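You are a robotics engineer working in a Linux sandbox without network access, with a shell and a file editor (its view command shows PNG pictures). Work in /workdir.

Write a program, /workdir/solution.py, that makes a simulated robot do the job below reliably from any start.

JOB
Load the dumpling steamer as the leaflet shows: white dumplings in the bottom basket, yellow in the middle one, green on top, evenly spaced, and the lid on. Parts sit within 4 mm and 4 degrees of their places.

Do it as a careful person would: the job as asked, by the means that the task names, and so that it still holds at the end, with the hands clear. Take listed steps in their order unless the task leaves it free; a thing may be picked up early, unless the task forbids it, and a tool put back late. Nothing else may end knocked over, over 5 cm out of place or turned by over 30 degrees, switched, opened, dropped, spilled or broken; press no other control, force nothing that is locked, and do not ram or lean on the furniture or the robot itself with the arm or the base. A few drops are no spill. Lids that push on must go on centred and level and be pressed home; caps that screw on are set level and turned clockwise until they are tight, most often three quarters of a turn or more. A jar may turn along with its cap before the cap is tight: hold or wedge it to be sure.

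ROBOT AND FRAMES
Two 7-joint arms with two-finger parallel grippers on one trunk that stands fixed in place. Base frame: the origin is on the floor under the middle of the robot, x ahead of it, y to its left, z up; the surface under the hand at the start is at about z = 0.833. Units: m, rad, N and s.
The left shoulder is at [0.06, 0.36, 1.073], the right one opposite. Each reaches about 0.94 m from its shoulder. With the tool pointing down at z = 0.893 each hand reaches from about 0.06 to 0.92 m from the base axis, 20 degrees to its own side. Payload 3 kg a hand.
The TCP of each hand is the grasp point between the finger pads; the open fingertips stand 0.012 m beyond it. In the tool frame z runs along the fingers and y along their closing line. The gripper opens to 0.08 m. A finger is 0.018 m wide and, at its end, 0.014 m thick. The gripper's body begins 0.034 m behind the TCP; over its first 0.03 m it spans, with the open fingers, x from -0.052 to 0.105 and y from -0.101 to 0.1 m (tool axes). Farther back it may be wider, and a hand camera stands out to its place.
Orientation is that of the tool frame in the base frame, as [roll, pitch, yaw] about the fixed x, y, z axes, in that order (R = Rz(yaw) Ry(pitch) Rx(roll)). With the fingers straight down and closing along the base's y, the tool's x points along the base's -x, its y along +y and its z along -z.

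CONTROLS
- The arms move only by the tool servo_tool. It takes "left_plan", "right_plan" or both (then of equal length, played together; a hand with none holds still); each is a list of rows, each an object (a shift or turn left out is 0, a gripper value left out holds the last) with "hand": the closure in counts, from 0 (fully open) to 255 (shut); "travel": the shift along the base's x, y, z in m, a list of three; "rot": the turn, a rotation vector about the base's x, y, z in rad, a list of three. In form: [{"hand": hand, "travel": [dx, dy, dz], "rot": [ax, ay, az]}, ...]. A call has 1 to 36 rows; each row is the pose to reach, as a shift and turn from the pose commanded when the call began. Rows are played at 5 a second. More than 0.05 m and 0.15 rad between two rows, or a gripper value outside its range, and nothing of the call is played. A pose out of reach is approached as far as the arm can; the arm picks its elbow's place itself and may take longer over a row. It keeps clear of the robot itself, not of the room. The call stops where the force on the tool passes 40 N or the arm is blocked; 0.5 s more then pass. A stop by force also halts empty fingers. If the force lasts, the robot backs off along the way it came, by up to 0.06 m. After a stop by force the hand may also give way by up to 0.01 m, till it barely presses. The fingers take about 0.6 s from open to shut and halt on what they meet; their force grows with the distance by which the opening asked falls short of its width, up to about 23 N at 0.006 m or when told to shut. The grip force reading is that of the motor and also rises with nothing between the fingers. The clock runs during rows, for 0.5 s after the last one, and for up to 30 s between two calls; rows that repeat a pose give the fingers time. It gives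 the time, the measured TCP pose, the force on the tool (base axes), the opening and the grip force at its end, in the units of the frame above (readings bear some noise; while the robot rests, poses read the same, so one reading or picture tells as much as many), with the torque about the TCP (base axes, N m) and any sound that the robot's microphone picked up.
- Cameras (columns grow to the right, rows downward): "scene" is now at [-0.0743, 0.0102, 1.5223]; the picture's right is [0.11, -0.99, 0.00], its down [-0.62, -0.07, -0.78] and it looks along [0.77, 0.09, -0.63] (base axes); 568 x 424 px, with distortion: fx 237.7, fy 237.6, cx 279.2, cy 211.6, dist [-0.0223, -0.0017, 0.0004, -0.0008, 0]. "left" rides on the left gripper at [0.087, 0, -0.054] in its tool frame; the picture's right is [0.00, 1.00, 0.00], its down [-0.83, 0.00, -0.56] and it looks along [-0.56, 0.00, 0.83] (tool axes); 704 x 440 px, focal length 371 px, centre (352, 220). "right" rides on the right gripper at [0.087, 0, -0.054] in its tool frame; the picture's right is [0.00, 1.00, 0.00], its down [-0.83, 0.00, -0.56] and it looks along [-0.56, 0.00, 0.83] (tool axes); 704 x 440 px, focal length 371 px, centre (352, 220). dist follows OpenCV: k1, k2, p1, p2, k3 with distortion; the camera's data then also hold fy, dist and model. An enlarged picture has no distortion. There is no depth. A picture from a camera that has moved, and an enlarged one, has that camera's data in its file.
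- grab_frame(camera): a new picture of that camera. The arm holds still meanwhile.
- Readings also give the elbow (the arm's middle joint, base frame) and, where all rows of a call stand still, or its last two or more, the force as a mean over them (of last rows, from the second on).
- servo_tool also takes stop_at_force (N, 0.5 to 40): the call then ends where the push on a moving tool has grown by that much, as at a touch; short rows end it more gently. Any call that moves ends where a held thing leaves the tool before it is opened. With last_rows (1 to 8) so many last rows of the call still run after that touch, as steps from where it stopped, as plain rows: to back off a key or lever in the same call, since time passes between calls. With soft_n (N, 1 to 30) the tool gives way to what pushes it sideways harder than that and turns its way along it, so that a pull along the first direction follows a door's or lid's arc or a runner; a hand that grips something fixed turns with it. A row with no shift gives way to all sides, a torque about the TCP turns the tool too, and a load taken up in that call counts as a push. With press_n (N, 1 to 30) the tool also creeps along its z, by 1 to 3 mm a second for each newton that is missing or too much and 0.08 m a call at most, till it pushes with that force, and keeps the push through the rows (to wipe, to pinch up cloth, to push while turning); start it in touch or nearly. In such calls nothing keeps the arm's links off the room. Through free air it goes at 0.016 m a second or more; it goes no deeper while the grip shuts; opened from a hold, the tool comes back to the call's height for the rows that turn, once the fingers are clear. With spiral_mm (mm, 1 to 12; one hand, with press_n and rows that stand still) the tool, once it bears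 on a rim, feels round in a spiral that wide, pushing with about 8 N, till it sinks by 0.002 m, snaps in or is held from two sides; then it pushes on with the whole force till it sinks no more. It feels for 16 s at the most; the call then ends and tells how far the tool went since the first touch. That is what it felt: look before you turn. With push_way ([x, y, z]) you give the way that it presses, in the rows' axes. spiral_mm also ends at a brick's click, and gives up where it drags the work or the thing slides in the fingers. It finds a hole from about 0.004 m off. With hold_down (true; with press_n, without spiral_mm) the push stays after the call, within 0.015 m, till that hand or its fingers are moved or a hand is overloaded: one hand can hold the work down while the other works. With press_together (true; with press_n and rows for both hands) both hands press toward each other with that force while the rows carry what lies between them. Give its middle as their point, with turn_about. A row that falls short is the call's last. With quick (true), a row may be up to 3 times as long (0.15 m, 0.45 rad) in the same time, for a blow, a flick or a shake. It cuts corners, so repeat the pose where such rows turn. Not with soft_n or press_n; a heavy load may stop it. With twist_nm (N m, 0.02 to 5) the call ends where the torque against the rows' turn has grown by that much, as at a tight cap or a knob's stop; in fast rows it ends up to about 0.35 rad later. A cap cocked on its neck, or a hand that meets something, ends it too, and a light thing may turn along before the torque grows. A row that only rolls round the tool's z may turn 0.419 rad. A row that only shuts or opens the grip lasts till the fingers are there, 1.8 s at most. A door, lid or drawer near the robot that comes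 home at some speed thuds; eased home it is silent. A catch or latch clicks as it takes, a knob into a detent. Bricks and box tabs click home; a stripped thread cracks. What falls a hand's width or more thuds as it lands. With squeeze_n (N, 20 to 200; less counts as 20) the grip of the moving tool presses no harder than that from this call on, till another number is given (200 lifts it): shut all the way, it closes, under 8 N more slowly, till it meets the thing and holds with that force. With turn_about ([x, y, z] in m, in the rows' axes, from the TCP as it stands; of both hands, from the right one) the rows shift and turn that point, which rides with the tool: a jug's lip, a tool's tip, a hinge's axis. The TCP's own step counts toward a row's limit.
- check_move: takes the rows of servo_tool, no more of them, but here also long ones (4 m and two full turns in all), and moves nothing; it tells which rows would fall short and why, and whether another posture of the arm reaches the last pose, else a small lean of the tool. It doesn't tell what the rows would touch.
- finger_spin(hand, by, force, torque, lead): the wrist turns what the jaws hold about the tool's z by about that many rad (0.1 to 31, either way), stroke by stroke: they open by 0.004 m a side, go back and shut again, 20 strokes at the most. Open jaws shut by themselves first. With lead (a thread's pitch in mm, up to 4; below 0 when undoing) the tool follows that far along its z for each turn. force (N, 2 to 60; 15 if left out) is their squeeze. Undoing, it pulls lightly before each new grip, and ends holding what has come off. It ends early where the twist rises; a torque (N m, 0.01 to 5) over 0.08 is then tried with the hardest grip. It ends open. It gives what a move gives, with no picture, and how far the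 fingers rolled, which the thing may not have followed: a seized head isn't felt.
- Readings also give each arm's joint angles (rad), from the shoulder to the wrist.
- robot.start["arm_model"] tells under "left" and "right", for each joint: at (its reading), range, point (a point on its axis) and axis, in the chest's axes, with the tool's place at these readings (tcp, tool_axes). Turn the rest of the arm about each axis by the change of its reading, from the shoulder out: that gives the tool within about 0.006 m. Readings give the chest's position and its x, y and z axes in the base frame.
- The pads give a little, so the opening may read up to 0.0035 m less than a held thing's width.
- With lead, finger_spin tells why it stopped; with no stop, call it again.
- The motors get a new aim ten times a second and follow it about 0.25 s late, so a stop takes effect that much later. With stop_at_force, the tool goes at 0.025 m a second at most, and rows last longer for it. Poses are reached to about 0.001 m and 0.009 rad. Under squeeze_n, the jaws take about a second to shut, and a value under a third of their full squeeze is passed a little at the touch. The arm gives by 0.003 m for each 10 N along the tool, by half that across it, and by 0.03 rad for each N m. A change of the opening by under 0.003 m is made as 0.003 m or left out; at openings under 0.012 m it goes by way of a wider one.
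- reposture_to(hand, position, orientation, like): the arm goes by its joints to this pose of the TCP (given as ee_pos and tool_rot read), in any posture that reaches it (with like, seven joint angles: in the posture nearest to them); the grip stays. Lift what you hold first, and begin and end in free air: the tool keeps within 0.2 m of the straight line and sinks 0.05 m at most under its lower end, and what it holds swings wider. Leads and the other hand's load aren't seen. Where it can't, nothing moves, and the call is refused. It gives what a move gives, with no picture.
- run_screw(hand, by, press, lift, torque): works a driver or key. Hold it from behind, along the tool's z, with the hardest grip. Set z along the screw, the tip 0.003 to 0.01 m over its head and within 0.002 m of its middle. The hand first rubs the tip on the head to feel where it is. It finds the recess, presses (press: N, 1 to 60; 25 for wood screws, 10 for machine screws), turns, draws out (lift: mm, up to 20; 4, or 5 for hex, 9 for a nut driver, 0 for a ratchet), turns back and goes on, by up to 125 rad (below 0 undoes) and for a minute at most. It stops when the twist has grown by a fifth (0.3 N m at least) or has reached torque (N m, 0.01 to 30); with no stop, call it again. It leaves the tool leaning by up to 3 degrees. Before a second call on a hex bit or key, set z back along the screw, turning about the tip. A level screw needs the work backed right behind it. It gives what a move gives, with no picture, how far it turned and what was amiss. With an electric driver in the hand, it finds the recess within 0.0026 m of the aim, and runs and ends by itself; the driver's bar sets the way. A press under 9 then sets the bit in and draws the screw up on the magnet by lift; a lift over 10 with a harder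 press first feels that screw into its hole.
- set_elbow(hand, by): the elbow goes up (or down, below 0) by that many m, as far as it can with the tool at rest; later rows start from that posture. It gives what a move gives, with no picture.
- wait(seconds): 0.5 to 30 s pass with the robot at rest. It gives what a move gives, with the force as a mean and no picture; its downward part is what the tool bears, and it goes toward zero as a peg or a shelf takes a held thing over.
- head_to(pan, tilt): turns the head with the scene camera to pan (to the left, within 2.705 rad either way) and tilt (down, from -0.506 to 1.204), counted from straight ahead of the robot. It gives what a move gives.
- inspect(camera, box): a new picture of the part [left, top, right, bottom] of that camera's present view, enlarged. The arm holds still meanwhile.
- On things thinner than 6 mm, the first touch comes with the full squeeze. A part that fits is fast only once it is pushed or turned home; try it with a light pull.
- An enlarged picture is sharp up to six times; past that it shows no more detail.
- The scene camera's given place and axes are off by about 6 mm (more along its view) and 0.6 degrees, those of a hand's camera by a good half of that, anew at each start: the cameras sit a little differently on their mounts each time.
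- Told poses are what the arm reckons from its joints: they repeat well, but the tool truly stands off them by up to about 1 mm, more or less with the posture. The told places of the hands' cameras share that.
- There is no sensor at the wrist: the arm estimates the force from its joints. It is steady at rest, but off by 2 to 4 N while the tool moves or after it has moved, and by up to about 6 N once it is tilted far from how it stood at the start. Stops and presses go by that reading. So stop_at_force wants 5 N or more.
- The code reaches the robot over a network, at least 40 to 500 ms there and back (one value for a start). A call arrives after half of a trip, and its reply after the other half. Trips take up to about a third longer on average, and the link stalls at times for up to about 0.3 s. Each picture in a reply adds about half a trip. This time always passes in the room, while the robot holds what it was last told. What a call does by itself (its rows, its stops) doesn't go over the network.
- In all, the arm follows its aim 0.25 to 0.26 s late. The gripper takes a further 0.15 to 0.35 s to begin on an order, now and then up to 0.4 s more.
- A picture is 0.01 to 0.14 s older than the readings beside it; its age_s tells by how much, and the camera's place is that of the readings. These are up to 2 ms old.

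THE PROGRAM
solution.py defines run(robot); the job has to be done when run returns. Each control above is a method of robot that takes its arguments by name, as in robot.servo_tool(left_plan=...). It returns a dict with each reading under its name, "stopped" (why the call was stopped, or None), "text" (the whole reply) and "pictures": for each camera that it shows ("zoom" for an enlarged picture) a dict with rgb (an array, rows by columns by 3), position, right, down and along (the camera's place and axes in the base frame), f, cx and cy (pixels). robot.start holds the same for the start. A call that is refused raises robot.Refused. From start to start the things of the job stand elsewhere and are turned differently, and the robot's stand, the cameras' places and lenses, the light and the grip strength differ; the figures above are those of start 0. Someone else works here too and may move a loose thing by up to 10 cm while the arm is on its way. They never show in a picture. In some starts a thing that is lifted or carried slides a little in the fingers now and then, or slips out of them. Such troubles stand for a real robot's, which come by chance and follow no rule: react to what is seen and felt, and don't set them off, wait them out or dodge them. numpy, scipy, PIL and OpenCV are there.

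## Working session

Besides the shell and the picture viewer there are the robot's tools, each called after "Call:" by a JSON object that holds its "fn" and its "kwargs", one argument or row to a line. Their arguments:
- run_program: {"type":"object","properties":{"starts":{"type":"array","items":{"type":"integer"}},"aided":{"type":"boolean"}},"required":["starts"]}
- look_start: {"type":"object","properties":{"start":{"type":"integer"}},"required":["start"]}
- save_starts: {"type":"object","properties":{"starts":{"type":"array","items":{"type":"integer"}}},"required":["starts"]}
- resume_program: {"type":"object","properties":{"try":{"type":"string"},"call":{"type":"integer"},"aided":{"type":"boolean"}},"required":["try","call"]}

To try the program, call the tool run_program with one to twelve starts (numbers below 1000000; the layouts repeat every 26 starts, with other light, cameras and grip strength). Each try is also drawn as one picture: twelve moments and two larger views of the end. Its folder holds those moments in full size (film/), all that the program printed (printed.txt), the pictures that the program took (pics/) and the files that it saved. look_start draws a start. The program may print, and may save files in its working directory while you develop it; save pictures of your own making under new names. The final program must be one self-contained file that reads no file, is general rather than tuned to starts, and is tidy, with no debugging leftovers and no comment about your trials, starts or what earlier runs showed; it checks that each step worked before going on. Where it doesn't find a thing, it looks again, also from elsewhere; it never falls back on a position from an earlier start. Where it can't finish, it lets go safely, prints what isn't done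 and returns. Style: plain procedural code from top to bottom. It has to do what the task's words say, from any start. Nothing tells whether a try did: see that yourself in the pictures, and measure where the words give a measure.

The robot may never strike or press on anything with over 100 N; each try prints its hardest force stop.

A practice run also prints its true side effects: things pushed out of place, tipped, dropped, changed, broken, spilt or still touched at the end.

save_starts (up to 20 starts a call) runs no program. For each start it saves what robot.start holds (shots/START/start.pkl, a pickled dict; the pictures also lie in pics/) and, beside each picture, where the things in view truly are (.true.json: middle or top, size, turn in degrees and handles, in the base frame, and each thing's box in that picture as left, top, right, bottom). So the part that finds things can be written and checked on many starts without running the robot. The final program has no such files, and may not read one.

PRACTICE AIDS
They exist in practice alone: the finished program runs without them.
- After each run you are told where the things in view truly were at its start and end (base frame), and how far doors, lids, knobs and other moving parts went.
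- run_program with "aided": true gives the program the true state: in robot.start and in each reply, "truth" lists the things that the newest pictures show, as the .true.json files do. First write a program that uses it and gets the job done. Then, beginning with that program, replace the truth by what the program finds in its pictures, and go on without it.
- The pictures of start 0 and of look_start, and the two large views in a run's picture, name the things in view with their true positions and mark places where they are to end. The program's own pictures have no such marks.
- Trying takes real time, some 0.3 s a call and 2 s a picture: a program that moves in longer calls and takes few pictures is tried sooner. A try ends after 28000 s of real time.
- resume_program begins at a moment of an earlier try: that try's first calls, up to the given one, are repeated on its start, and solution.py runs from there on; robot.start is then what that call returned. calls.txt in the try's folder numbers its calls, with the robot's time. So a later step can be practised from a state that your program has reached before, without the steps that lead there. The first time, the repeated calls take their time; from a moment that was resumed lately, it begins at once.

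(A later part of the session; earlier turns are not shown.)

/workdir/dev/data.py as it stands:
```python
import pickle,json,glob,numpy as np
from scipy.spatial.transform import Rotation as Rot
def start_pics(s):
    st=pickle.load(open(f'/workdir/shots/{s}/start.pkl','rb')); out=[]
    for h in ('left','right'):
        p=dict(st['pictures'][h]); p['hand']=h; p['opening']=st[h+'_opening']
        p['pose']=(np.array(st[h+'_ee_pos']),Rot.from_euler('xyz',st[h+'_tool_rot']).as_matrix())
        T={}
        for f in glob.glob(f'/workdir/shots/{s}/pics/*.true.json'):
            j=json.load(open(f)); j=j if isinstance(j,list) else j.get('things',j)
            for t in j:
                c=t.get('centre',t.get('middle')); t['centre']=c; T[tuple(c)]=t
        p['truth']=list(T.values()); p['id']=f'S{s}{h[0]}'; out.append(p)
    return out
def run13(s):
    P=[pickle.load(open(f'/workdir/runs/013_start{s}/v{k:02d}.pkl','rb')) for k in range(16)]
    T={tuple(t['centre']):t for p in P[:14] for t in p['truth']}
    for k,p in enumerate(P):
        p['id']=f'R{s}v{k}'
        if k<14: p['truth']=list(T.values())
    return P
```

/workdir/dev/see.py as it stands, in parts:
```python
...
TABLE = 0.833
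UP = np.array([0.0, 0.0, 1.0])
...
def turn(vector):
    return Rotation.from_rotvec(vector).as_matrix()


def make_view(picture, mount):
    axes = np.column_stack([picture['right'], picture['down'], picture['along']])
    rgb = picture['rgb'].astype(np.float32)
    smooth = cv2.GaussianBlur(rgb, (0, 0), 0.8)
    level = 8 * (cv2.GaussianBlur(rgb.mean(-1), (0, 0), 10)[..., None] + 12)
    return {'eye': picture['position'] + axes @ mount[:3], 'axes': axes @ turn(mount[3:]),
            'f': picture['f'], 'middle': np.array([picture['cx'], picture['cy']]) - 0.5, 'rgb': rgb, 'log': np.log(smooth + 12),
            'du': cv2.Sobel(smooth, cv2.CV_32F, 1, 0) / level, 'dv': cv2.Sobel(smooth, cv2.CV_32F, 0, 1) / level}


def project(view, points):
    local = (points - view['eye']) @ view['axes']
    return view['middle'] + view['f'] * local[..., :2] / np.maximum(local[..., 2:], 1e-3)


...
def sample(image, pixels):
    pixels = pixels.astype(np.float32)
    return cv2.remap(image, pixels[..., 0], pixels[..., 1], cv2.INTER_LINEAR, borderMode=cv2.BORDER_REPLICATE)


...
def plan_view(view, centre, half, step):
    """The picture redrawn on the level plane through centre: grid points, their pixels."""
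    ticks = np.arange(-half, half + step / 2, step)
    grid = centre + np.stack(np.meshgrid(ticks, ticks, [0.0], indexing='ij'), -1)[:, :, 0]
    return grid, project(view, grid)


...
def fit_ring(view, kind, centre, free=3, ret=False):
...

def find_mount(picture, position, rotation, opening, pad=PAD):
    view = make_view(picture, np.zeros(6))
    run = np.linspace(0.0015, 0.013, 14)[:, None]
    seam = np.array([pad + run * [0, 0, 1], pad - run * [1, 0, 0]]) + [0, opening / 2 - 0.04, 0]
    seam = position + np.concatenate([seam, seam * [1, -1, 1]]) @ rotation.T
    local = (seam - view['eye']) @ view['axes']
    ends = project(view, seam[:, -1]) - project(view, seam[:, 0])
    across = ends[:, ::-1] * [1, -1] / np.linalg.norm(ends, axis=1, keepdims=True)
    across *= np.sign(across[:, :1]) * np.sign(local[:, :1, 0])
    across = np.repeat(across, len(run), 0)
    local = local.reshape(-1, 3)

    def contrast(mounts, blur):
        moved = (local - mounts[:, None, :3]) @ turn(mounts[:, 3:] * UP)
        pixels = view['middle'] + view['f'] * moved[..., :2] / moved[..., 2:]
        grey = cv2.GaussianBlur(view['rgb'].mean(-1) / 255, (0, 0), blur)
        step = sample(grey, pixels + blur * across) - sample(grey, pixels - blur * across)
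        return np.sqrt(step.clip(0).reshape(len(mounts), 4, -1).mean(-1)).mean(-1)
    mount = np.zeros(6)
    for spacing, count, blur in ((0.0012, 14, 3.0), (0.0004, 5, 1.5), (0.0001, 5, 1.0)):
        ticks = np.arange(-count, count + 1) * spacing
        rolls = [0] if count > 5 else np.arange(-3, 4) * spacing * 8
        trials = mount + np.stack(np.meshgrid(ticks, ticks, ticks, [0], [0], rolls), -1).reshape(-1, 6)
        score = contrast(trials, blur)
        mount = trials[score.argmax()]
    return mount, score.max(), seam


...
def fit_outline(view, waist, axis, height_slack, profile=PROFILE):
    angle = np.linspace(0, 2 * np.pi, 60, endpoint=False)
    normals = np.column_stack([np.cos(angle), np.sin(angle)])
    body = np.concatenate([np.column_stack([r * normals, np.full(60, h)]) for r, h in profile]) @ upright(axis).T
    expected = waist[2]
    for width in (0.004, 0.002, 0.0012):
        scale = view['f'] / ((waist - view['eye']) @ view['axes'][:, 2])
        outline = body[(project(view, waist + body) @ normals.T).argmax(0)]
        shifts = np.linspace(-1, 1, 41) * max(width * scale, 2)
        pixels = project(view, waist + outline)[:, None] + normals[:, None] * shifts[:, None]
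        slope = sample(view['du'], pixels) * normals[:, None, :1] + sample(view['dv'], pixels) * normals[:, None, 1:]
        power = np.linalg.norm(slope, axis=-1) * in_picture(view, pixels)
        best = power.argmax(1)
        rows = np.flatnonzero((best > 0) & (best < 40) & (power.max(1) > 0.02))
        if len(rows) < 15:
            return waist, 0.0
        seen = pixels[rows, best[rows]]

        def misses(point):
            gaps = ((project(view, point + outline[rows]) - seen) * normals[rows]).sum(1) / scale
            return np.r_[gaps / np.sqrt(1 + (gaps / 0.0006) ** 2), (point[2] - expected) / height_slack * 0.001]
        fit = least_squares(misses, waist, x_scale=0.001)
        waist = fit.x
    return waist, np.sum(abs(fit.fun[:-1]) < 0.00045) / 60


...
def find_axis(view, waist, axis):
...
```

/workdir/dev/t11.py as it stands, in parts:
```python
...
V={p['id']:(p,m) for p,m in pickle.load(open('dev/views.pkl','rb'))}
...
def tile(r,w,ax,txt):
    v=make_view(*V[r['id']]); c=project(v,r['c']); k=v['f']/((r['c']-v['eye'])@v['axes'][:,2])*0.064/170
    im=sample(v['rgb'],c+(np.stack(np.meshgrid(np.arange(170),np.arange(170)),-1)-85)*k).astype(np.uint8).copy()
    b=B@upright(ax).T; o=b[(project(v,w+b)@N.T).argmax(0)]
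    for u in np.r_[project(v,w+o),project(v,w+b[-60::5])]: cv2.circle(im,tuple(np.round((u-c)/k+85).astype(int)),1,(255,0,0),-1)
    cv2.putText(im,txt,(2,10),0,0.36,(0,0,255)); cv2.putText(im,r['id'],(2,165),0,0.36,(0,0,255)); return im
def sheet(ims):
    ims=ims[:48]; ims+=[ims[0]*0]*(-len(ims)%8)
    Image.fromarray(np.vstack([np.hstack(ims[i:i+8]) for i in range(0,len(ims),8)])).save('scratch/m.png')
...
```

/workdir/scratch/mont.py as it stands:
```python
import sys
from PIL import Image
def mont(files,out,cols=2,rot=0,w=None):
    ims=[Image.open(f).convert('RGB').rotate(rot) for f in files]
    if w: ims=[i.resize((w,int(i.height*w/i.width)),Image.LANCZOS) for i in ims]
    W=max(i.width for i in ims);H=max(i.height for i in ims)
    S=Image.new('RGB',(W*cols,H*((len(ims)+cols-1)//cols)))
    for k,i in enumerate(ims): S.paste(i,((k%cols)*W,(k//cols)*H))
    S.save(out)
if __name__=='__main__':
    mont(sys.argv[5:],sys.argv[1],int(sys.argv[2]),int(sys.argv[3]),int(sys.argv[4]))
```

View /workdir/scratch/m.png

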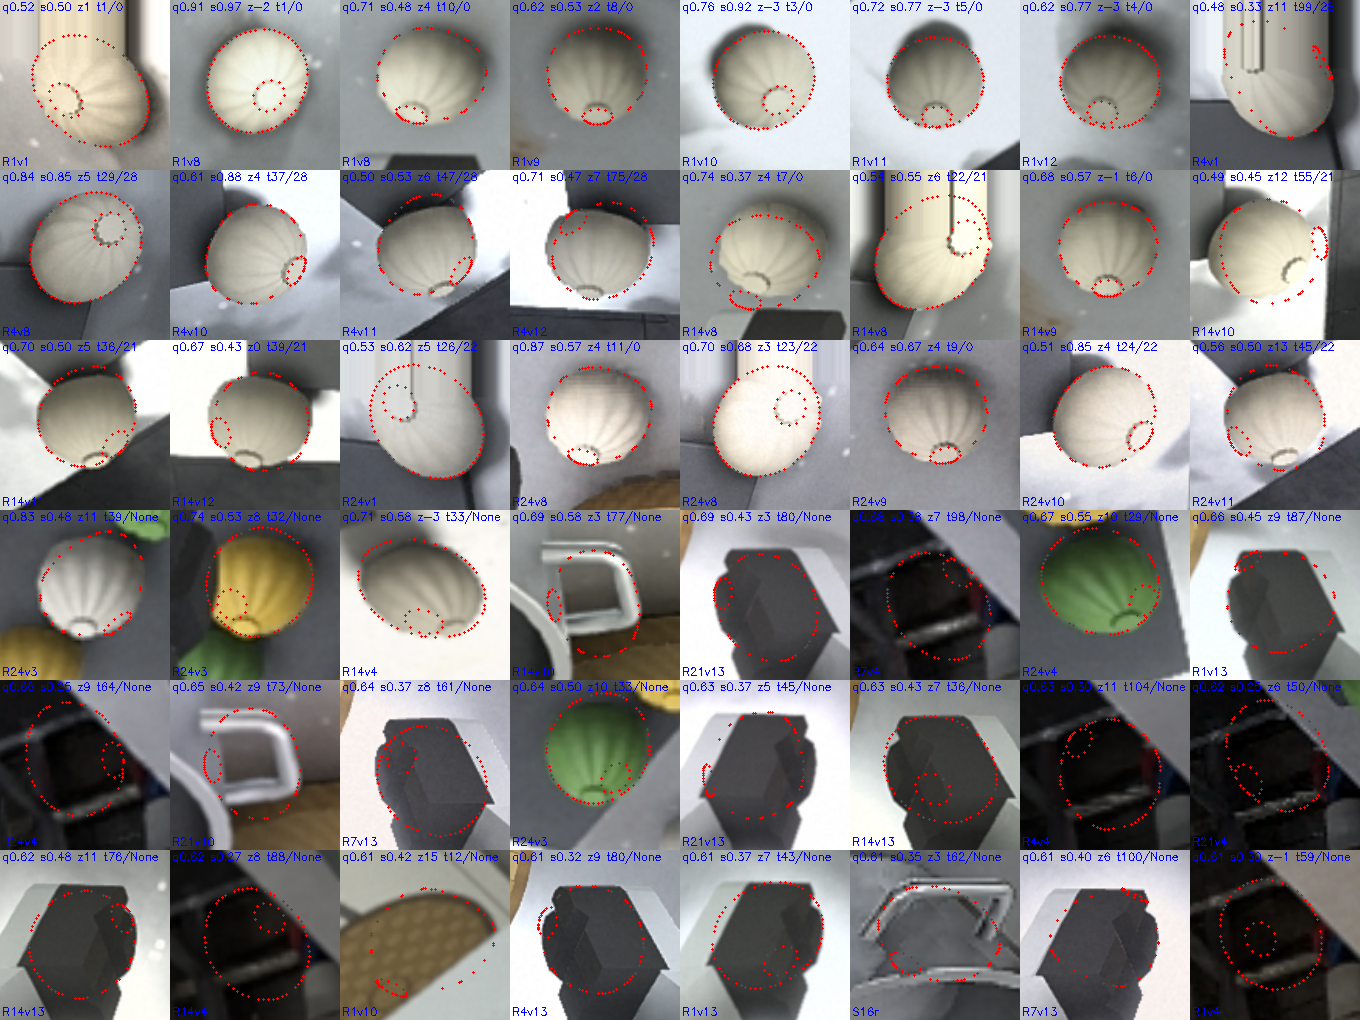

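```bash
cd /workdir; export OMP_NUM_THREADS=1 OPENBLAS_NUM_THREADS=1; python3 - <<'EOF'
s=open('dev/see.py').read()
old=s[s.index("    smooth = cv2.GaussianBlur"):s.index("def project")]
new='''    smooth = cv2.GaussianBlur(rgb, (0, 0), 0.8)
    opponent = smooth @ np.float32([[0.58, 2, 1], [0.58, 0, -2], [0.58, -2, 1]])
    opponent[..., 1:] = cv2.GaussianBlur(opponent[..., 1:], (0, 0), 0.8)
    opponent -= 0.7 * cv2.GaussianBlur(opponent, (0, 0), 3.5)
    level = 8 * (cv2.GaussianBlur(rgb.mean(-1), (0, 0), 10)[..., None] + 12)
    return {'eye': picture['position'] + axes @ mount[:3], 'axes': axes @ turn(mount[3:]),
            'f': picture['f'], 'middle': np.array([picture['cx'], picture['cy']]) - 0.5, 'rgb': rgb, 'log': np.log(smooth + 12),
            'du': cv2.Sobel(opponent, cv2.CV_32F, 1, 0) / level, 'dv': cv2.Sobel(opponent, cv2.CV_32F, 0, 1) / level}


'''
s=s.replace(old,new)
s=s.replace("(power.max(1) > 0.02)","(power.max(1) > 0.012)")
open('dev/see.py','w').write(s)
EOF
cat > dev/t12.py <<'EOF'
import sys; sys.path.insert(0,'dev')
from t11 import *
A=[r for r in R if r['t'] and r['t']['centre'][2]<0.8545 and r['dist']<0.36 and r['px'][1]>25][:32]
ims=[]
for r in A:
    v=make_view(*V[r['id']]); w=r['c']-[0,0,0.003]; ax=UP
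    for i in range(2):
        w,sup=fit_outline(v,w,ax,0.006); a2,sc=find_axis(v,w,ax); w=w+0.0025*(ax-a2); ax=a2
    w,sup=fit_outline(v,w,ax,0.006)
    ims.append(tile(r,w,ax,'c%.2f s%.2f z%.0f t%.0f/%s'%(sc,sup,(w[2]-TABLE-0.009)*1e3,np.degrees(np.arccos(ax[2])),r['t']['tilt'])))
sheet(ims)
out=[]
for r in [r for r in R if r['t'] and r['t']['centre'][2]>0.8545 and r['dist']<0.25 and r['q']>0.8]:
    v=make_view(*V[r['id']]); w,sup=fit_outline(v,r['c']-[0,0,0.003],UP,0.01); ax,sc=find_axis(v,w,UP)
    out.append((r['id'].split('v')[0],r['t']['name'][0],(w[2]-0.85)*1e3,sup,np.degrees(np.arccos(ax[2])),sc))
for k in sorted({o[0] for o in out}): a=np.array([o[2:] for o in out if o[0]==k]); print(k,len(a),a.mean(0),a.std(0))
for k in 'wyg': a=np.array([o[2:] for o in out if o[1]==k]); print(k,len(a),a.mean(0),a.std(0),a.min(0),a.max(0))
EOF
python3 dev/t12.py
```

```text
R1 10 [-0.23  0.97  2.19  0.56] [0.8  0.03 1.24 0.04]
R14 15 [-0.26  0.98  2.36  0.64] [0.44 0.02 1.18 0.06]
R21 18 [-0.27  0.97  1.69  0.59] [0.69 0.03 0.93 0.06]
R24 18 [0.15 0.97 1.78 0.57] [0.58 0.03 1.06 0.07]
R4 14 [-0.55  0.98  2.2   0.63] [0.65 0.03 1.28 0.07]
R7 21 [-0.33  0.97  2.1   0.57] [0.47 0.04 1.17 0.07]
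w 26 [0.14 0.98 1.75 0.58] [0.5  0.02 0.91 0.07] [-0.94  0.93  0.17  0.46] [0.96 1.   3.65 0.73]
y 41 [-0.25  0.97  2.04  0.57] [0.53 0.03 1.19 0.07] [-1.15  0.92  0.34  0.4 ] [0.86 1.   4.   0.72]
g 29 [-0.58  0.96  2.26  0.63] [0.68 0.04 1.26 0.05] [-1.75  0.85  0.07  0.51] [1.   1.   4.67 0.74]
```

View /workdir/scratch/m.png

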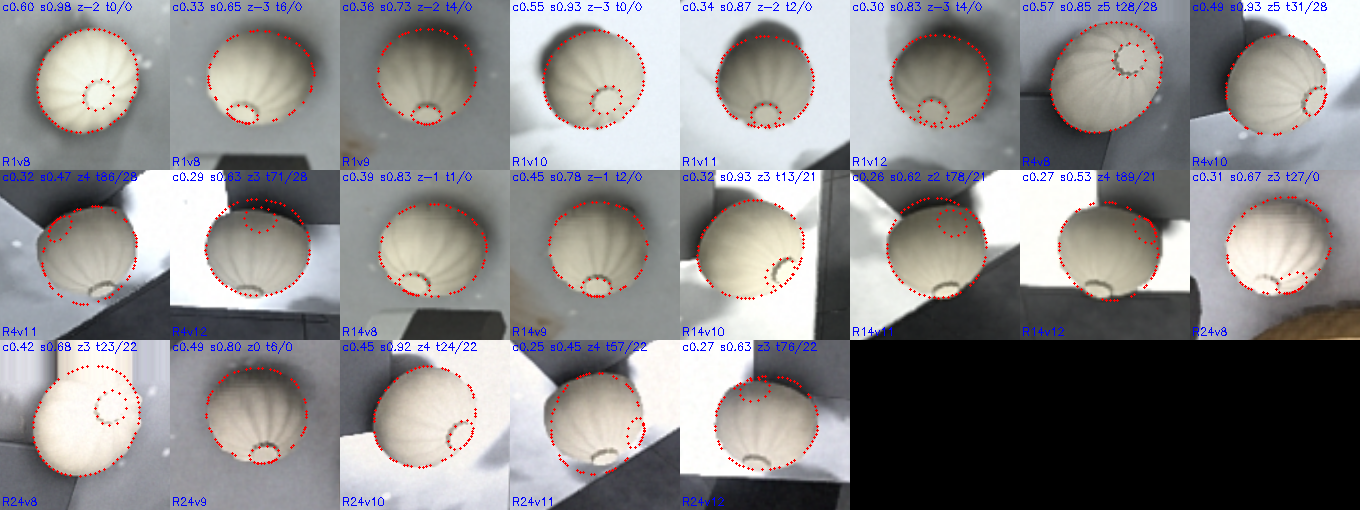

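```bash
cd /workdir; python3 - <<'EOF'
import sys,pickle,numpy as np; sys.path.insert(0,'/workdir/scratch')
from mont import mont
mont(['runs/006_start0/b_hover.png','runs/006_start0/b_held.png','runs/006_start0/b_over.png','runs/006_start0/b_over2.png','runs/006_start0/b_done.png','runs/006_start0/b_side_z.png'],'/workdir/scratch/m.png',2,180,704)
for n in ('b_hover','b_held','b_over','b_over2','b_done'):
    p=pickle.load(open(f'runs/006_start0/{n}.pkl','rb')); print(n,p['position'],p['right'])
C=[]
for s in range(26):
    st=pickle.load(open(f'shots/{s}/start.pkl','rb')); C.append(np.r_[st['chest position'],np.ravel(st['chest axes'])[[1,2,5]],st['left_ee_pos'],st['right_ee_pos'],st['left_opening']])
C=np.array(C); print(C.min(0),C.max(0)); print(st.keys()); print(st['arm_model']['left'])
EOF
```

```text
b_hover [0.5952 0.3173 1.0037] [ 1.     -0.0022 -0.0023]
b_held [0.5959 0.3179 1.0437] [ 1.     -0.0021 -0.0056]
b_over [0.7395 0.1752 1.0434] [ 0.8792 -0.4765  0.0044]
b_over2 [0.7399 0.175  1.0038] [ 0.8793 -0.4763 -0.0033]
b_done [0.7403 0.1744 1.1034] [ 0.8758 -0.4827 -0.0047]
[-2.0000e-04 -1.0000e-04  1.0729e+00 -4.0000e-04  0.0000e+00  0.0000e+00
  3.3190e-01  3.6400e-02  1.0960e+00  4.1810e-01 -4.2260e-01  1.0976e+00
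  7.9900e-02] [ 2.0000e-04  2.0000e-04  1.0732e+00  0.0000e+00  0.0000e+00  0.0000e+00
  6.7820e-01  2.8790e-01  1.1948e+00  6.5240e-01 -1.7910e-01  1.1993e+00
  8.0200e-02]
dict_keys(['stopped', 'text', 'time_s', 'left_ee_pos', 'left_tool_rot', 'left_wrist_force', 'left_ft_torque', 'left_opening', 'left_finger_force', 'left_joint angles', 'left_elbow', 'right_ee_pos', 'right_tool_rot', 'right_wrist_force', 'right_ft_torque', 'right_opening', 'right_finger_force', 'right_joint angles', 'right_elbow', 'chest position', 'chest axes', 'head pan, tilt', 'pictures', 'arm_model'])
{'at': [0.31765, 0.22061, 0.09704, 1.60902, -0.02217, 1.31336, 0.41783], 'range': [[-2.86234, 2.86234], [-1.72788, 1.72788], [-2.86234, 2.86234], [0.10472, 3.03687], [-2.86234, 2.86234], [-0.57596, 3.12414], [-3.64774, 2.07694]], 'point': [[0.06, 0.36, 0.0], [0.06, 0.36, 0.0], [0.1257, 0.3384, 0.3083], [0.1993, 0.3058, 0.2904], [0.5586, 0.1482, 0.2722], [0.5586, 0.1482, 0.2722], [0.639, 0.1125, 0.1651]], 'axis': [[0.0, 0.0, -1.0], [0.3123, 0.95, 0.0], [-0.2079, 0.0684, -0.9758], [0.4007, 0.916, -0.0212], [-0.8837, 0.3925, 0.2551], [0.4059, 0.9139, 0.0002], [0.0004, -0.0004, 1.0]], 'slides': [False, False, False, False, False, False, False], 'tcp': [0.639, 0.1126, 0.0651], 'tool_axes': [[-1.0, 0.0002, 0.0004], [0.0002, 1.0, 0.0004], [-0.0004, 0.0004, -1.0]]}
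```

View /workdir/scratch/m.png

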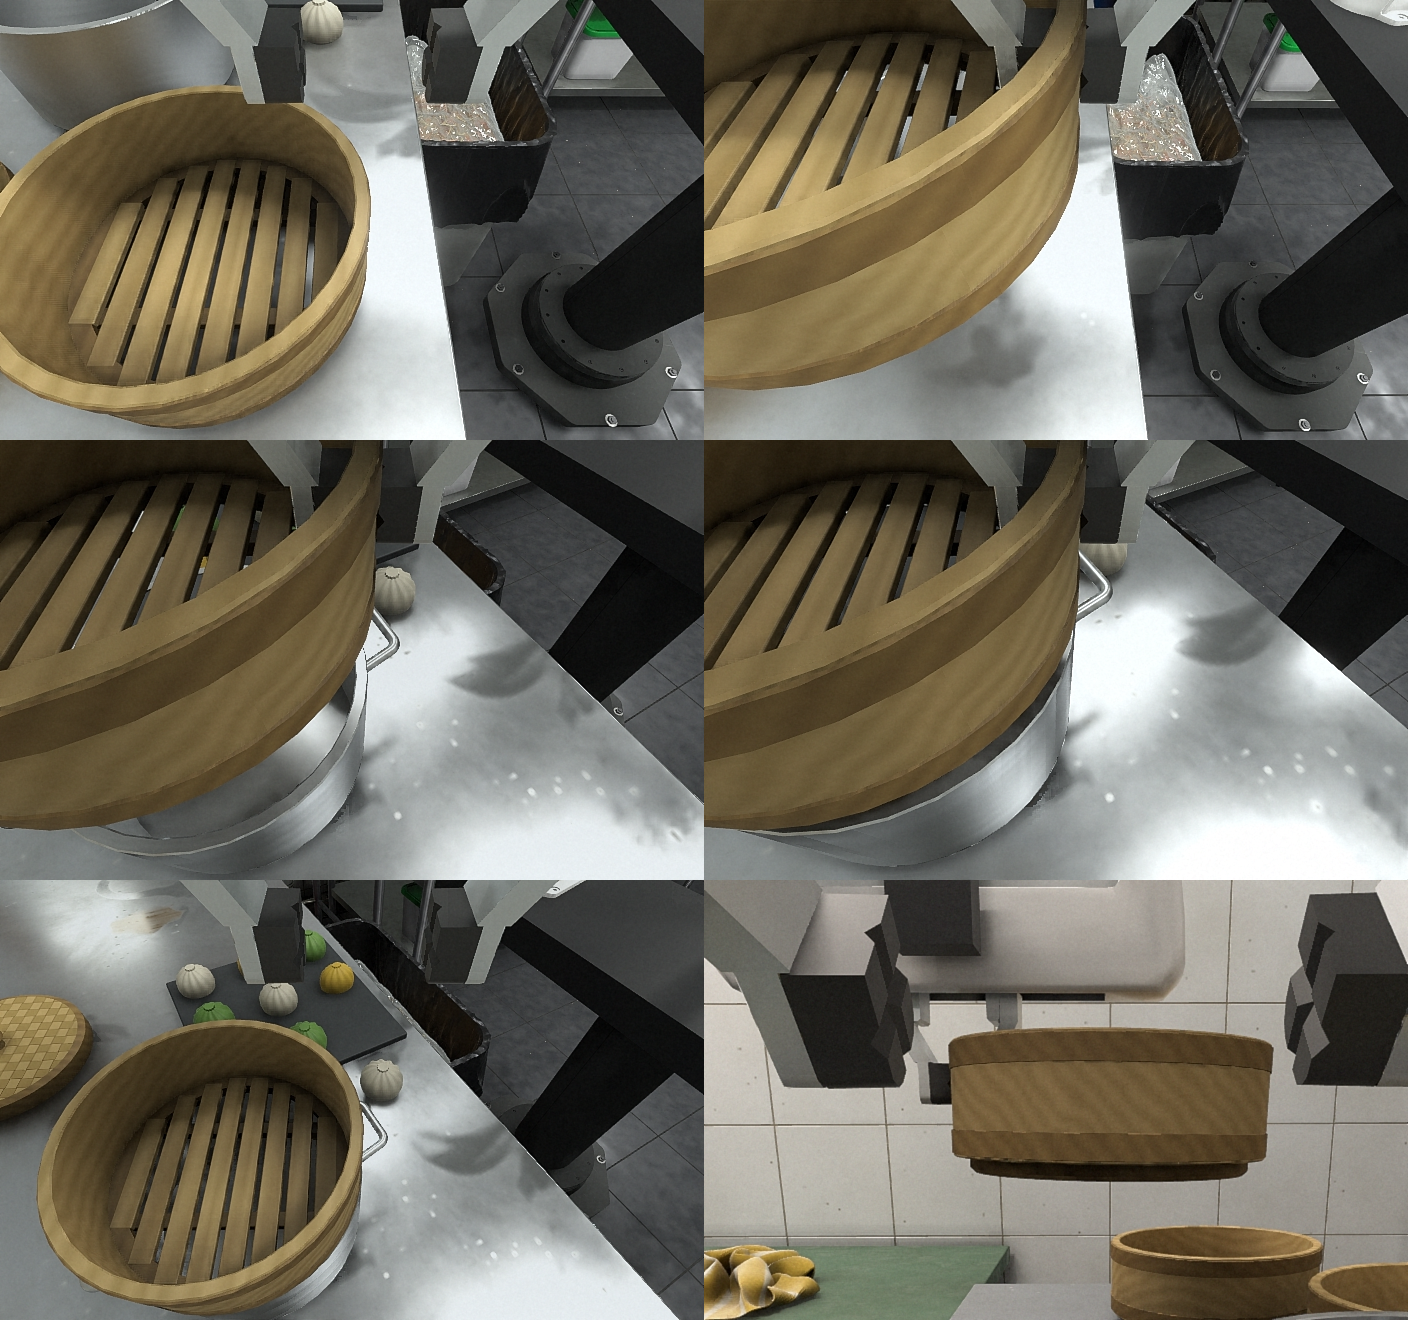

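```bash
cd /workdir; export OMP_NUM_THREADS=1 OPENBLAS_NUM_THREADS=1; cat > dev/t13.py <<'EOF'
import sys,pickle,time,numpy as np
sys.path.insert(0,'dev')
from see import *
from PIL import Image
V={p['id']:(p,m) for p,m in pickle.load(open('dev/views.pkl','rb'))}
rows=[]
for z in (0.880,0.885,0.890):
  row=[]
  for i in ('R4v1','R4v3','R4v4','R21v10','R7v1'):
    p,m=V[i]; v=make_view(p,m)
    t=[t for t in p['truth'] if 'pot' in t['name']][0]
    f=fit_ring(v,'pot',np.r_[t['centre'][:2],0.903])
    g,px=plan_view(v,np.r_[f['centre'][:2]-[0.085,0],z],0.035,0.00025)
    im=sample(v['rgb'],px).astype(np.uint8).copy()
    for k in range(0,281,40): im[k,::4]=(255,0,0); im[::4,k]=(255,0,0)
    row.append(im)
  rows.append(np.hstack(row))
Image.fromarray(np.vstack(rows)).save('scratch/m.png')
EOF
python3 dev/t13.py
```

```text
(no output)
```

View /workdir/scratch/m.png

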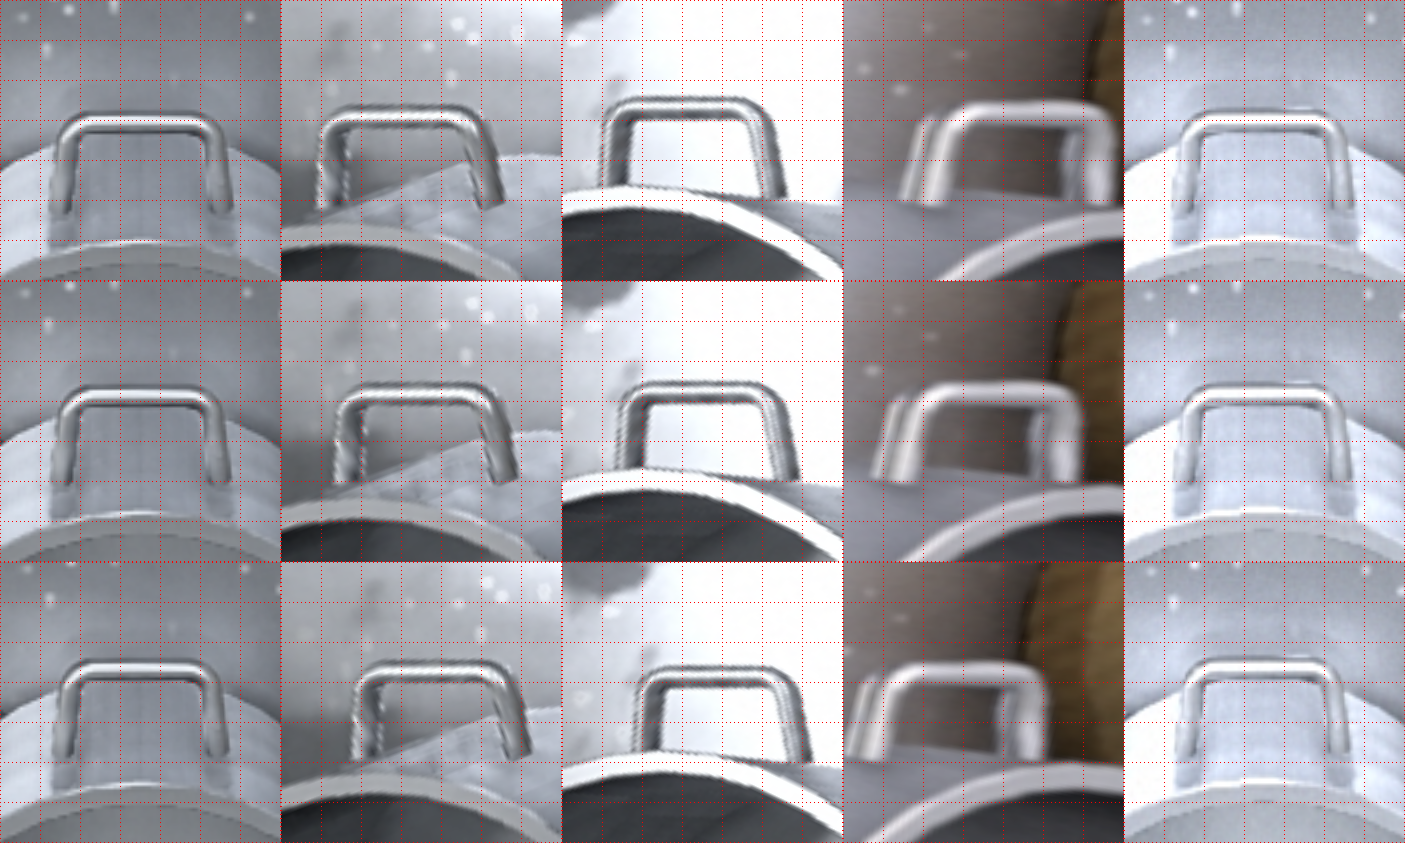

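```bash
cd /workdir; sed -n '/^def run/,$p' runs/012_start6/solution.py; grep -h grip runs/012_start6/printed.txt | head -14 | cut -c1-200; cat runs/0*/printed.txt | grep -oE "(the held thing[^]\[]*|force[a-z ]* (on|of|grew)[^]\[]*|blocked[^]\[]*|push[^]\[]*)" | sed 's/[0-9.]\+/N/g' | sort | uniq -c | sort -rn | head; python3 - <<'EOF'
import sys; sys.path.insert(0,'dev')
from data import *
names=set()
for s in range(26):
    T=start_pics(s)[0]['truth']; names|={t['name'] for t in T}
    print(s,[(t['name'][:7],t['centre'][:2],t['yaw'])+((t['size'],t['foot_top_z']) if s==0 else ()) for t in T if any(k in t['name'] for k in ('leaf','board','pot','lid'))])
print(names)
EOF
```

```text
def run(robot):
    S.last=robot.start
    h='right'
    def g(ws,**kw):
        r=robot.servo_tool(right_plan=[{'hand':255*(1-w/80)} for w in ws],**kw); S.last=r
        return '%.1f/%.1f%s'%(r[h+'_opening']*1000,r[h+'_finger_force'],'!' if r['stopped'] else '')
    def mv(zs,**kw):
        r=robot.servo_tool(right_plan=[{'travel':[0,0,z]} for z in zs],**kw); S.last=r
        return '%.1f/%.1f%s(%.1f)'%(r[h+'_opening']*1000,r[h+'_finger_force'],'!' if r['stopped'] else '',r[h+'_wrist_force'][2])
    ds=[t for t in robot.start['truth'] if 'dumpling' in t['name'] and 'board' not in t['name'] and t['centre'][2]>0.853]
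    ds.sort(key=lambda t:t['centre'][1])
    modes=[('37>35',37,[35]),('38>36',38,[36]),('ramp',44,[42,40,38.5,37,36,35,34.3]),('44>35',44,[35]),('wedge34',None,None),('ramp+',44,[42,40,38.5,37,36,35,34.3,34.3,34.3,34.3,34.3]),('37>34',37,[34])]
    for t,(name,pre,cs) in zip(ds,modes):
        x,y,_=t['centre']; z=0.841+0.018
        g([46])
        go(robot,h,[x,y,0.91],DOWN)
        go(robot,h,[x,y,z],DOWN,step=0.02)
        out=[]
        if pre is None:
            for k in range(8):
                g([44]); go(robot,h,[x,y,z+0.02],DOWN); g([34])
                out.append(mv(list(-np.arange(1,11)*0.002)))
                out.append(mv([0.01,0.02,0.01,0.001]))
        else:
            for k in range(30):
                if pre!=44: g([pre])
                out.append(g(cs))
                g([44])
        print('MODE',name,' '.join(out))
        g([46])
        go(robot,h,[x,y,0.91],DOWN)
     11 the held thing left') (N, N, N)
      7 the held thing left the tool; the commanded pose is now the measured one N
      7 the held thing left the tool; the commanded pose is now the measured one 
      2 the held thing left (N, N, N)
      2 force on the tool passed its limit at N N (the readings are from after the stop); the commanded pose is now the measured one 
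      2 force on the tool changed by as much as was asked; the commanded pose now lies on the row's line, as far along as the tool got 
      1 the held thing left the tool; the commanded pose is now the measured one
      1 force on the tool changed by as much as was asked; the commanded pose now lies on the row's line, as far along as the tool got
0 [('bamboo ', [0.912, -0.176], 155.0, [0.145, 0.145, 0.043], [0.833, 0.876]), ('dumplin', [0.666, -0.122], -90.0, [0.19, 0.19, 0.008], [0.833, 0.841]), ('steamer', [0.76, 0.065], 0.0, [0.189, 0.144, 0.07], [0.833, 0.903])]
1 [('bamboo ', [0.966, -0.232], -71.0), ('steamer', [0.76, 0.015], 0.0), ('dumplin', [0.751, -0.196], -93.0)]
2 [('bamboo ', [0.937, -0.3], 52.0), ('dumplin', [0.679, -0.187], -91.0)]
3 [('bamboo ', [0.949, -0.155], -62.0), ('steamer', [0.76, 0.165], 0.0), ('dumplin', [0.686, -0.061], -96.0)]
4 [('bamboo ', [0.884, -0.061], -89.0), ('steamer', [0.76, 0.165], 0.0), ('dumplin', [0.701, -0.048], -90.0)]
5 [('bamboo ', [0.905, -0.101], -69.0), ('dumplin', [0.686, -0.048], -83.0), ('steamer', [0.76, 0.165], 0.0)]
6 [('bamboo ', [0.977, -0.294], -89.0), ('dumplin', [0.738, -0.244], -93.0)]
7 [('bamboo ', [0.907, -0.246], -104.0), ('steamer', [0.76, 0.015], 0.0), ('dumplin', [0.677, -0.201], -90.0)]
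8 [('bamboo ', [0.903, -0.223], -78.0), ('steamer', [0.76, 0.015], 0.0), ('dumplin', [0.688, -0.237], -99.0)]
9 [('bamboo ', [0.898, -0.257], 13.0), ('steamer', [0.76, 0.065], 0.0), ('dumplin', [0.683, -0.146], -101.0)]
10 [('bamboo ', [0.889, -0.151], -105.0), ('steamer', [0.76, 0.065], 0.0), ('dumplin', [0.675, -0.134], -95.0)]
11 [('bamboo ', [0.899, -0.266], 123.0), ('dumplin', [0.676, -0.263], -94.0), ('steamer', [0.76, -0.035], 0.0)]
12 [('bamboo ', [0.897, -0.153], -15.0), ('steamer', [0.76, 0.065], 0.0), ('dumplin', [0.678, -0.147], -87.0)]
13 [('bamboo ', [0.946, -0.252], -176.0), ('steamer', [0.76, 0.015], 0.0)]
14 [('bamboo ', [0.964, -0.213], 129.0), ('steamer', [0.76, 0.065], 0.0), ('dumplin', [0.686, -0.142], -95.0)]
15 [('bamboo ', [0.893, -0.203], 105.0), ('steamer', [0.76, 0.065], 0.0), ('dumplin', [0.683, -0.124], -89.0)]
16 [('bamboo ', [0.922, -0.151], -159.0), ('steamer', [0.76, 0.115], 0.0), ('dumplin', [0.698, -0.099], -97.0)]
17 [('bamboo ', [0.871, -0.169], -82.0), ('steamer', [0.76, 0.015], 0.0), ('dumplin', [0.673, -0.237], -92.0)]
18 [('bamboo ', [0.95, -0.195], -98.0), ('dumplin', [0.701, -0.14], -91.0), ('steamer', [0.76, 0.065], 0.0)]
19 [('bamboo ', [0.946, -0.127], -86.0), ('dumplin', [0.733, -0.146], -91.0), ('steamer', [0.81, 0.115], 0.0)]
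20 [('bamboo ', [0.918, -0.224], 10.0), ('steamer', [0.76, 0.065], 0.0), ('dumplin', [0.691, -0.162], -78.0)]
21 [('bamboo ', [0.952, -0.136], 94.0), ('steamer', [0.76, 0.065], 0.0), ('dumplin', [0.676, -0.135], -94.0)]
22 [('bamboo ', [0.889, -0.179], 171.0), ('steamer', [0.76, 0.065], 0.0), ('dumplin', [0.684, -0.186], -97.0)]
23 [('bamboo ', [0.898, -0.183], -6.0), ('steamer', [0.76, 0.065], 0.0), ('dumplin', [0.679, -0.138], -98.0)]
24 [('bamboo ', [0.94, -0.322], 0.0), ('steamer', [0.76, -0.035], 0.0), ('dumplin', [0.69, -0.276], -96.0)]
25 [('bamboo ', [0.918, -0.286], 168.0), ('steamer', [0.76, 0.015], 0.0), ('dumplin', [0.71, -0.23], -88.0)]
{'bamboo basket', 'green dumpling', 'bamboo lid', 'white dumpling', 'yellow dumpling', 'steamer pot', 'dumpling board'}
```

```bash
cd /workdir; cat > dev/src.py <<'EOF'
"""Loads the dumpling steamer as its leaflet shows.

On the pot go, in this order: a basket, three white dumplings, a basket, three yellow ones, a basket,
three green ones, and the lid. The hand cameras find each thing by fitting its known shape to the edges
in the picture. Each step is looked at afterwards and done again if it is not right.

A thing is a dict with its kind, centre and axis. The centre is the middle of the top rim of a pot,
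basket or lid, and the middle of the widest ring (the waist) of a dumpling. Units: m, rad, N.
"""
import cv2
import numpy as np
from scipy.ndimage import maximum_filter
from scipy.optimize import least_squares, linear_sum_assignment
from scipy.spatial.transform import Rotation

UP = np.array([0.0, 0.0, 1.0])
TABLE = 0.833

# The leaflet: the layers from below, and the dumplings' places, counted from the pot's handles.
COLOURS = ('white', 'yellow', 'green')
PLACE_ANGLES = np.radians([90, 210, 330])
PLACE_RADIUS = 0.034
PLACE_TOLERANCE = 0.0022

# The parts. Outlines are lists of (radius, height over the centre).
HEIGHT = {'pot': 0.070, 'basket': 0.056, 'lid': 0.025}
RIM = {'pot': [(0.0663, 0.0), (0.0718, 0.0)],
       'basket': [(0.0664, 0.0), (0.0722, -0.0003)],
       'lid': [(0.0665, 0.0), (0.0721, -0.0028)]}
LOWER_EDGE = [(0.0722, -0.0487)]
FOOT = 0.007
FLOOR = 0.041
KNOB = 0.012
GRAIN_FOLD = {'basket': 2, 'lid': 4}
DUMPLING = [(0.0152, -0.009), (0.0182, -0.005), (0.0191, 0.0), (0.0187, 0.004), (0.0173, 0.008),
            (0.0138, 0.012), (0.0056, 0.019)]
WAIST = 0.009
BOARD_HALF = 0.095
BOARD_THICKNESS = 0.008

# The robot.
SIDE = {'left': 1, 'right': -1}
SHOULDER = {'left': np.array([0.06, 0.36, 1.073]), 'right': np.array([0.06, -0.36, 1.073])}
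ARM_LENGTH = 0.713
HAND_LENGTH = 0.2073
WRIST_OFFSET = 0.088
PAD_CORNER = np.array([0.0072, 0.0105, -0.0038])
OPEN = {'dumpling': 0.046, 'release': 0.041, 'basket': 0.030, 'lid': 0.042}

# The grips that the planner chooses from; a depth is how far beyond the TCP the pads meet the waist.
YAWS = np.radians(np.arange(-180, 180, 5))
TILTS = np.radians([-44, -36, -29, -24, -20, -17, -14, -11, -8, -4, 0, 4, 8, 11, 14, 17, 22, 28])
DEPTHS = np.array([0.006, 0.0075, 0.009, 0.0105])


# ---------------------------------------------------------------- geometry

def turn(vector):
    vector = np.asarray(vector, float)
    return Rotation.from_rotvec(vector.reshape(-1, 3)).as_matrix().reshape(vector.shape + (3,))


def length(vector):
    return np.linalg.norm(vector, axis=-1)


def wrap(angle, period=2 * np.pi):
    return (angle + period / 2) % period - period / 2


def spokes(angles):
    return np.stack([np.cos(angles), np.sin(angles), 0 * angles], -1)


def circle(count):
    return spokes(np.linspace(0, 2 * np.pi, count, endpoint=False))


def leaning(axis):
    """The rotation that takes the vertical to axis by the shortest way."""
    hinge = np.cross(UP, axis)
    size = length(hinge)[..., None] + 1e-9
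    return turn(hinge / size * np.arctan2(size, axis[..., 2:]))


def tool(yaw, tilt=0.0):
    """Fingers down, the camera looking towards yaw; a positive tilt points the fingers that way too."""
    return turn(np.multiply.outer(yaw, UP)) @ turn(np.multiply.outer(np.pi - tilt, [0, 1, 0]))


def apart(a, b):
    return length((a - b)[..., :2])


# ---------------------------------------------------------------- pictures

def make_view(picture, mount):
    """A picture with its camera's corrected place and the slopes of its brightness and colour."""
    axes = np.column_stack([picture['right'], picture['down'], picture['along']])
    rgb = picture['rgb'].astype(np.float32)
    smooth = cv2.GaussianBlur(rgb, (0, 0), 0.8)
    log = np.log(smooth + 12)
    neutral = (smooth.max(-1) < 245) & (smooth.min(-1) > 70) & (np.ptp(log, axis=-1) < 0.3)
    detail = smooth @ np.float32([[0.58, 2, 1], [0.58, 0, -2], [0.58, -2, 1]])
    detail[..., 1:] = cv2.GaussianBlur(detail[..., 1:], (0, 0), 0.8)
    detail -= 0.7 * cv2.GaussianBlur(detail, (0, 0), 3.5)
    level = 8 * (cv2.GaussianBlur(rgb.mean(-1), (0, 0), 10)[..., None] + 12)
    return {'eye': picture['position'] + axes @ mount[:3], 'axes': axes @ turn(mount[3:]), 'f': picture['f'],
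            'middle': np.array([picture['cx'], picture['cy']]) - 0.5, 'rgb': rgb,
            'log': log - np.median(log[neutral] if neutral.any() else log[-1], 0),
            'du': cv2.Sobel(detail, cv2.CV_32F, 1, 0) / level, 'dv': cv2.Sobel(detail, cv2.CV_32F, 0, 1) / level}


def project(view, points):
    local = (points - view['eye']) @ view['axes']
    return view['middle'] + view['f'] * local[..., :2] / np.maximum(local[..., 2:], 1e-3)


def on_plane(view, pixels, point, normal=UP):
    flat = (pixels - view['middle']) / view['f']
    ray = np.concatenate([flat, np.ones_like(flat[..., :1])], -1) @ view['axes'].T
    return view['eye'] + ray * (((point - view['eye']) @ normal) / (ray @ normal))[..., None]


def sample(image, pixels):
    pixels = pixels.astype(np.float32)
    return cv2.remap(image, pixels[..., 0], pixels[..., 1], cv2.INTER_LINEAR, borderMode=cv2.BORDER_REPLICATE)


def in_picture(view, pixels, margin=2):
    return np.all((pixels > margin) & (pixels < np.array(view['rgb'].shape[1::-1]) - 1 - margin), -1)


def level_grid(centre, half, step):
    ticks = np.arange(-round(half / step), round(half / step) + 1) * step
    return centre + np.stack(np.meshgrid(ticks, ticks, [0.0], indexing='ij'), -1)[:, :, 0]


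def edge_directions(view, grid, faint=0.03):
    """The edge direction at each point of a level grid, as exp(2i angle), fading where the edge is faint."""
    pixels = project(view, grid)
    flat = cv2.GaussianBlur(sample(view['log'], pixels), (0, 0), 0.7)
    slope = (cv2.Sobel(flat, cv2.CV_32F, 0, 1) + 1j * cv2.Sobel(flat, cv2.CV_32F, 1, 0)) / 8
    return (slope ** 2).sum(-1) / ((abs(slope) ** 2).sum(-1) + faint ** 2) * in_picture(view, pixels)


def edge_strength(view, points, tangents):
    pixels = project(view, points)
    along = project(view, points + 1e-4 * tangents) - pixels
    along /= length(along)[..., None] + 1e-12
    slope = sample(view['du'], pixels) * along[..., 1:] - sample(view['dv'], pixels) * along[..., :1]
    return length(slope) * in_picture(view, pixels)


def peaks(grid, score, least, spacing):
    chosen = (score == maximum_filter(score, spacing)) & (score > least)
    return grid[chosen][np.argsort(-score[chosen])]


def colour_of(view, points):
    r, g, b = np.median(sample(view['log'], project(view, points).reshape(1, -1, 2))[0], 0)
    if r - g < -0.1 and g - b > 0.25:
        return 'green'
    if (g - b) - 1.3 * (r - g) > 0.29 and g > -0.6:
        return 'yellow'
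    if r - b > 0.3:
        return 'bamboo'
    return 'white' if g > 0.25 or (g > -0.35 and r - b > 0.05) else 'grey'


def find_mount(picture, position, rotation, opening):
    """How the camera sits on its mount, from where the seams between pads and fingers appear; or None."""
    view = make_view(picture, np.zeros(6))
    run = np.linspace(0.0015, 0.013, 14)[:, None]
    seams = PAD_CORNER + [0, opening / 2, 0] + np.array([run * [0, 0, 1], run * [-1, 0, 0]])
    seams = position + np.concatenate([seams, seams * [1, -1, 1]]) @ rotation.T
    local = (seams - view['eye']) @ view['axes']
    along = project(view, seams[:, -1]) - project(view, seams[:, 0])
    outward = along[:, ::-1] * [1, -1] / length(along)[:, None]
    outward = np.repeat(outward * np.sign(outward[:, :1] * local[:, :1, 0]), len(run), 0)
    mount = np.zeros(6)
    for spacing, count, blur in ((0.0012, 14, 3.0), (0.0004, 5, 1.5), (0.0001, 5, 1.0)):
        ticks = np.arange(-count, count + 1) * spacing
        rolls = [0] if count > 5 else np.arange(-3, 4) * spacing * 8
        trials = mount + np.stack(np.meshgrid(ticks, ticks, ticks, [0], [0], rolls), -1).reshape(-1, 6)
        moved = (local.reshape(-1, 3) - trials[:, None, :3]) @ turn(trials[:, 3:])
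        pixels = view['middle'] + view['f'] * moved[..., :2] / moved[..., 2:]
        grey = cv2.GaussianBlur(view['rgb'].mean(-1) / 255, (0, 0), blur)
        step = sample(grey, pixels + blur * outward) - sample(grey, pixels - blur * outward)
        contrast = np.sqrt(step.clip(0).reshape(len(trials), 4, -1).mean(-1)).mean(-1)
        mount = trials[contrast.argmax()]
    return mount if contrast.max() > 0.3 else None


# ---------------------------------------------------------------- pot, baskets, lid and board in a picture

def fit_ring(view, kind, centre, slack, held=False):
    """Fits a rim to the edges near it. slack: how far (x, y, z, lean about x, lean about y) may be off."""
    start = pose = np.r_[centre, 0.0, 0.0]
    groups = [RIM[kind], LOWER_EDGE] if held and kind == 'basket' else [RIM[kind]]
    for width in (0.004, 0.0025, 0.0015):
        frame = turn(np.r_[pose[3:], 0])
        out, axis = circle(120) @ frame.T, frame[:, 2]
        shifts = np.linspace(-width, width, 61)
        seen = []
        for group in groups:
            edges = [pose[:3] + height * axis + out[:, None] * (radius + shifts)[:, None] for radius, height in group]
            power = np.mean([np.sqrt(edge_strength(view, edge, np.cross(axis, out)[:, None])) for edge in edges], 0)
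            best = power.argmax(1)
            good = (best > 0) & (best < len(shifts) - 1) & (power.max(1) > 0.11)
            if group is LOWER_EDGE:
                good &= out @ (view['eye'] - pose[:3]) > 0.078
            seen.append([project(view, edge[good, best[good]]) for edge in edges])
        if len(seen[0][0]) < 15:
            return {'kind': kind, 'centre': centre, 'axis': UP, 'support': 0.0}

        def misses(trial):
            axis = turn(np.r_[trial[3:], 0])[:, 2]
            gaps = []
            for group, pixels in zip(groups, seen):
                middles = [trial[:3] + height * axis for _, height in group]
                gaps.append(np.mean([length(on_plane(view, p, m, axis) - m) - radius
                                     for p, m, (radius, _) in zip(pixels, middles, group)], 0))
            gaps = np.concatenate(gaps) / 0.0005
            return np.r_[gaps / np.sqrt(1 + gaps ** 2), (trial - start) / slack]
        fit = least_squares(misses, pose, x_scale=0.001, max_nfev=30)
        pose = fit.x
    return {'kind': kind, 'centre': pose[:3], 'axis': turn(np.r_[pose[3:], 0])[:, 2],
            'support': np.sum(abs(fit.fun[:-5]) < 0.77) / 120}


def find_grain(view, ring):
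    """The direction of a basket's slats or a lid's weave, and how plain it is."""
    basket = ring['kind'] == 'basket'
    grid = level_grid(ring['centre'] - basket * FLOOR * UP, 0.06, 0.0006)
    radius = apart(grid, ring['centre'])
    through = apart(on_plane(view, project(view, grid), ring['centre']), ring['centre'])
    edges = edge_directions(view, grid, 0.02)[(radius < 0.054) & (through < 0.06) & (basket | (radius > 0.025))]
    total = -edges.sum() if basket else (edges ** 2).sum()
    weight = (abs(edges) if basket else abs(edges) ** 2).sum()
    return np.angle(total) / GRAIN_FOLD[ring['kind']], abs(total) / (weight + 50)


def find_rings(view, kind, centre, half, lean=1e-4):
    """All rims of that kind at about the height of centre and within half of it, the plainest first."""
    step = 0.0015
    grid = level_grid(centre, half + 0.075, step)
    edges = edge_directions(view, grid)
    spot = level_grid(np.zeros(3), 0.075, step) @ [1, 1j, 0]
    band = np.exp(2j * np.angle(spot)) * (abs(abs(spot) - 0.069) < 0.0045)
    score = sum(cv2.filter2D(part(edges), -1, part(band), borderType=cv2.BORDER_CONSTANT)
                for part in (np.real, np.imag)) / abs(band).sum()
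    rings = []
    for guess in peaks(grid, score * (abs(grid - centre).max(-1) < half), 0.3, 15)[:8]:
        if (colour_of(view, guess + 0.069 * circle(40)) in ('white', 'grey')) != (kind == 'pot'):
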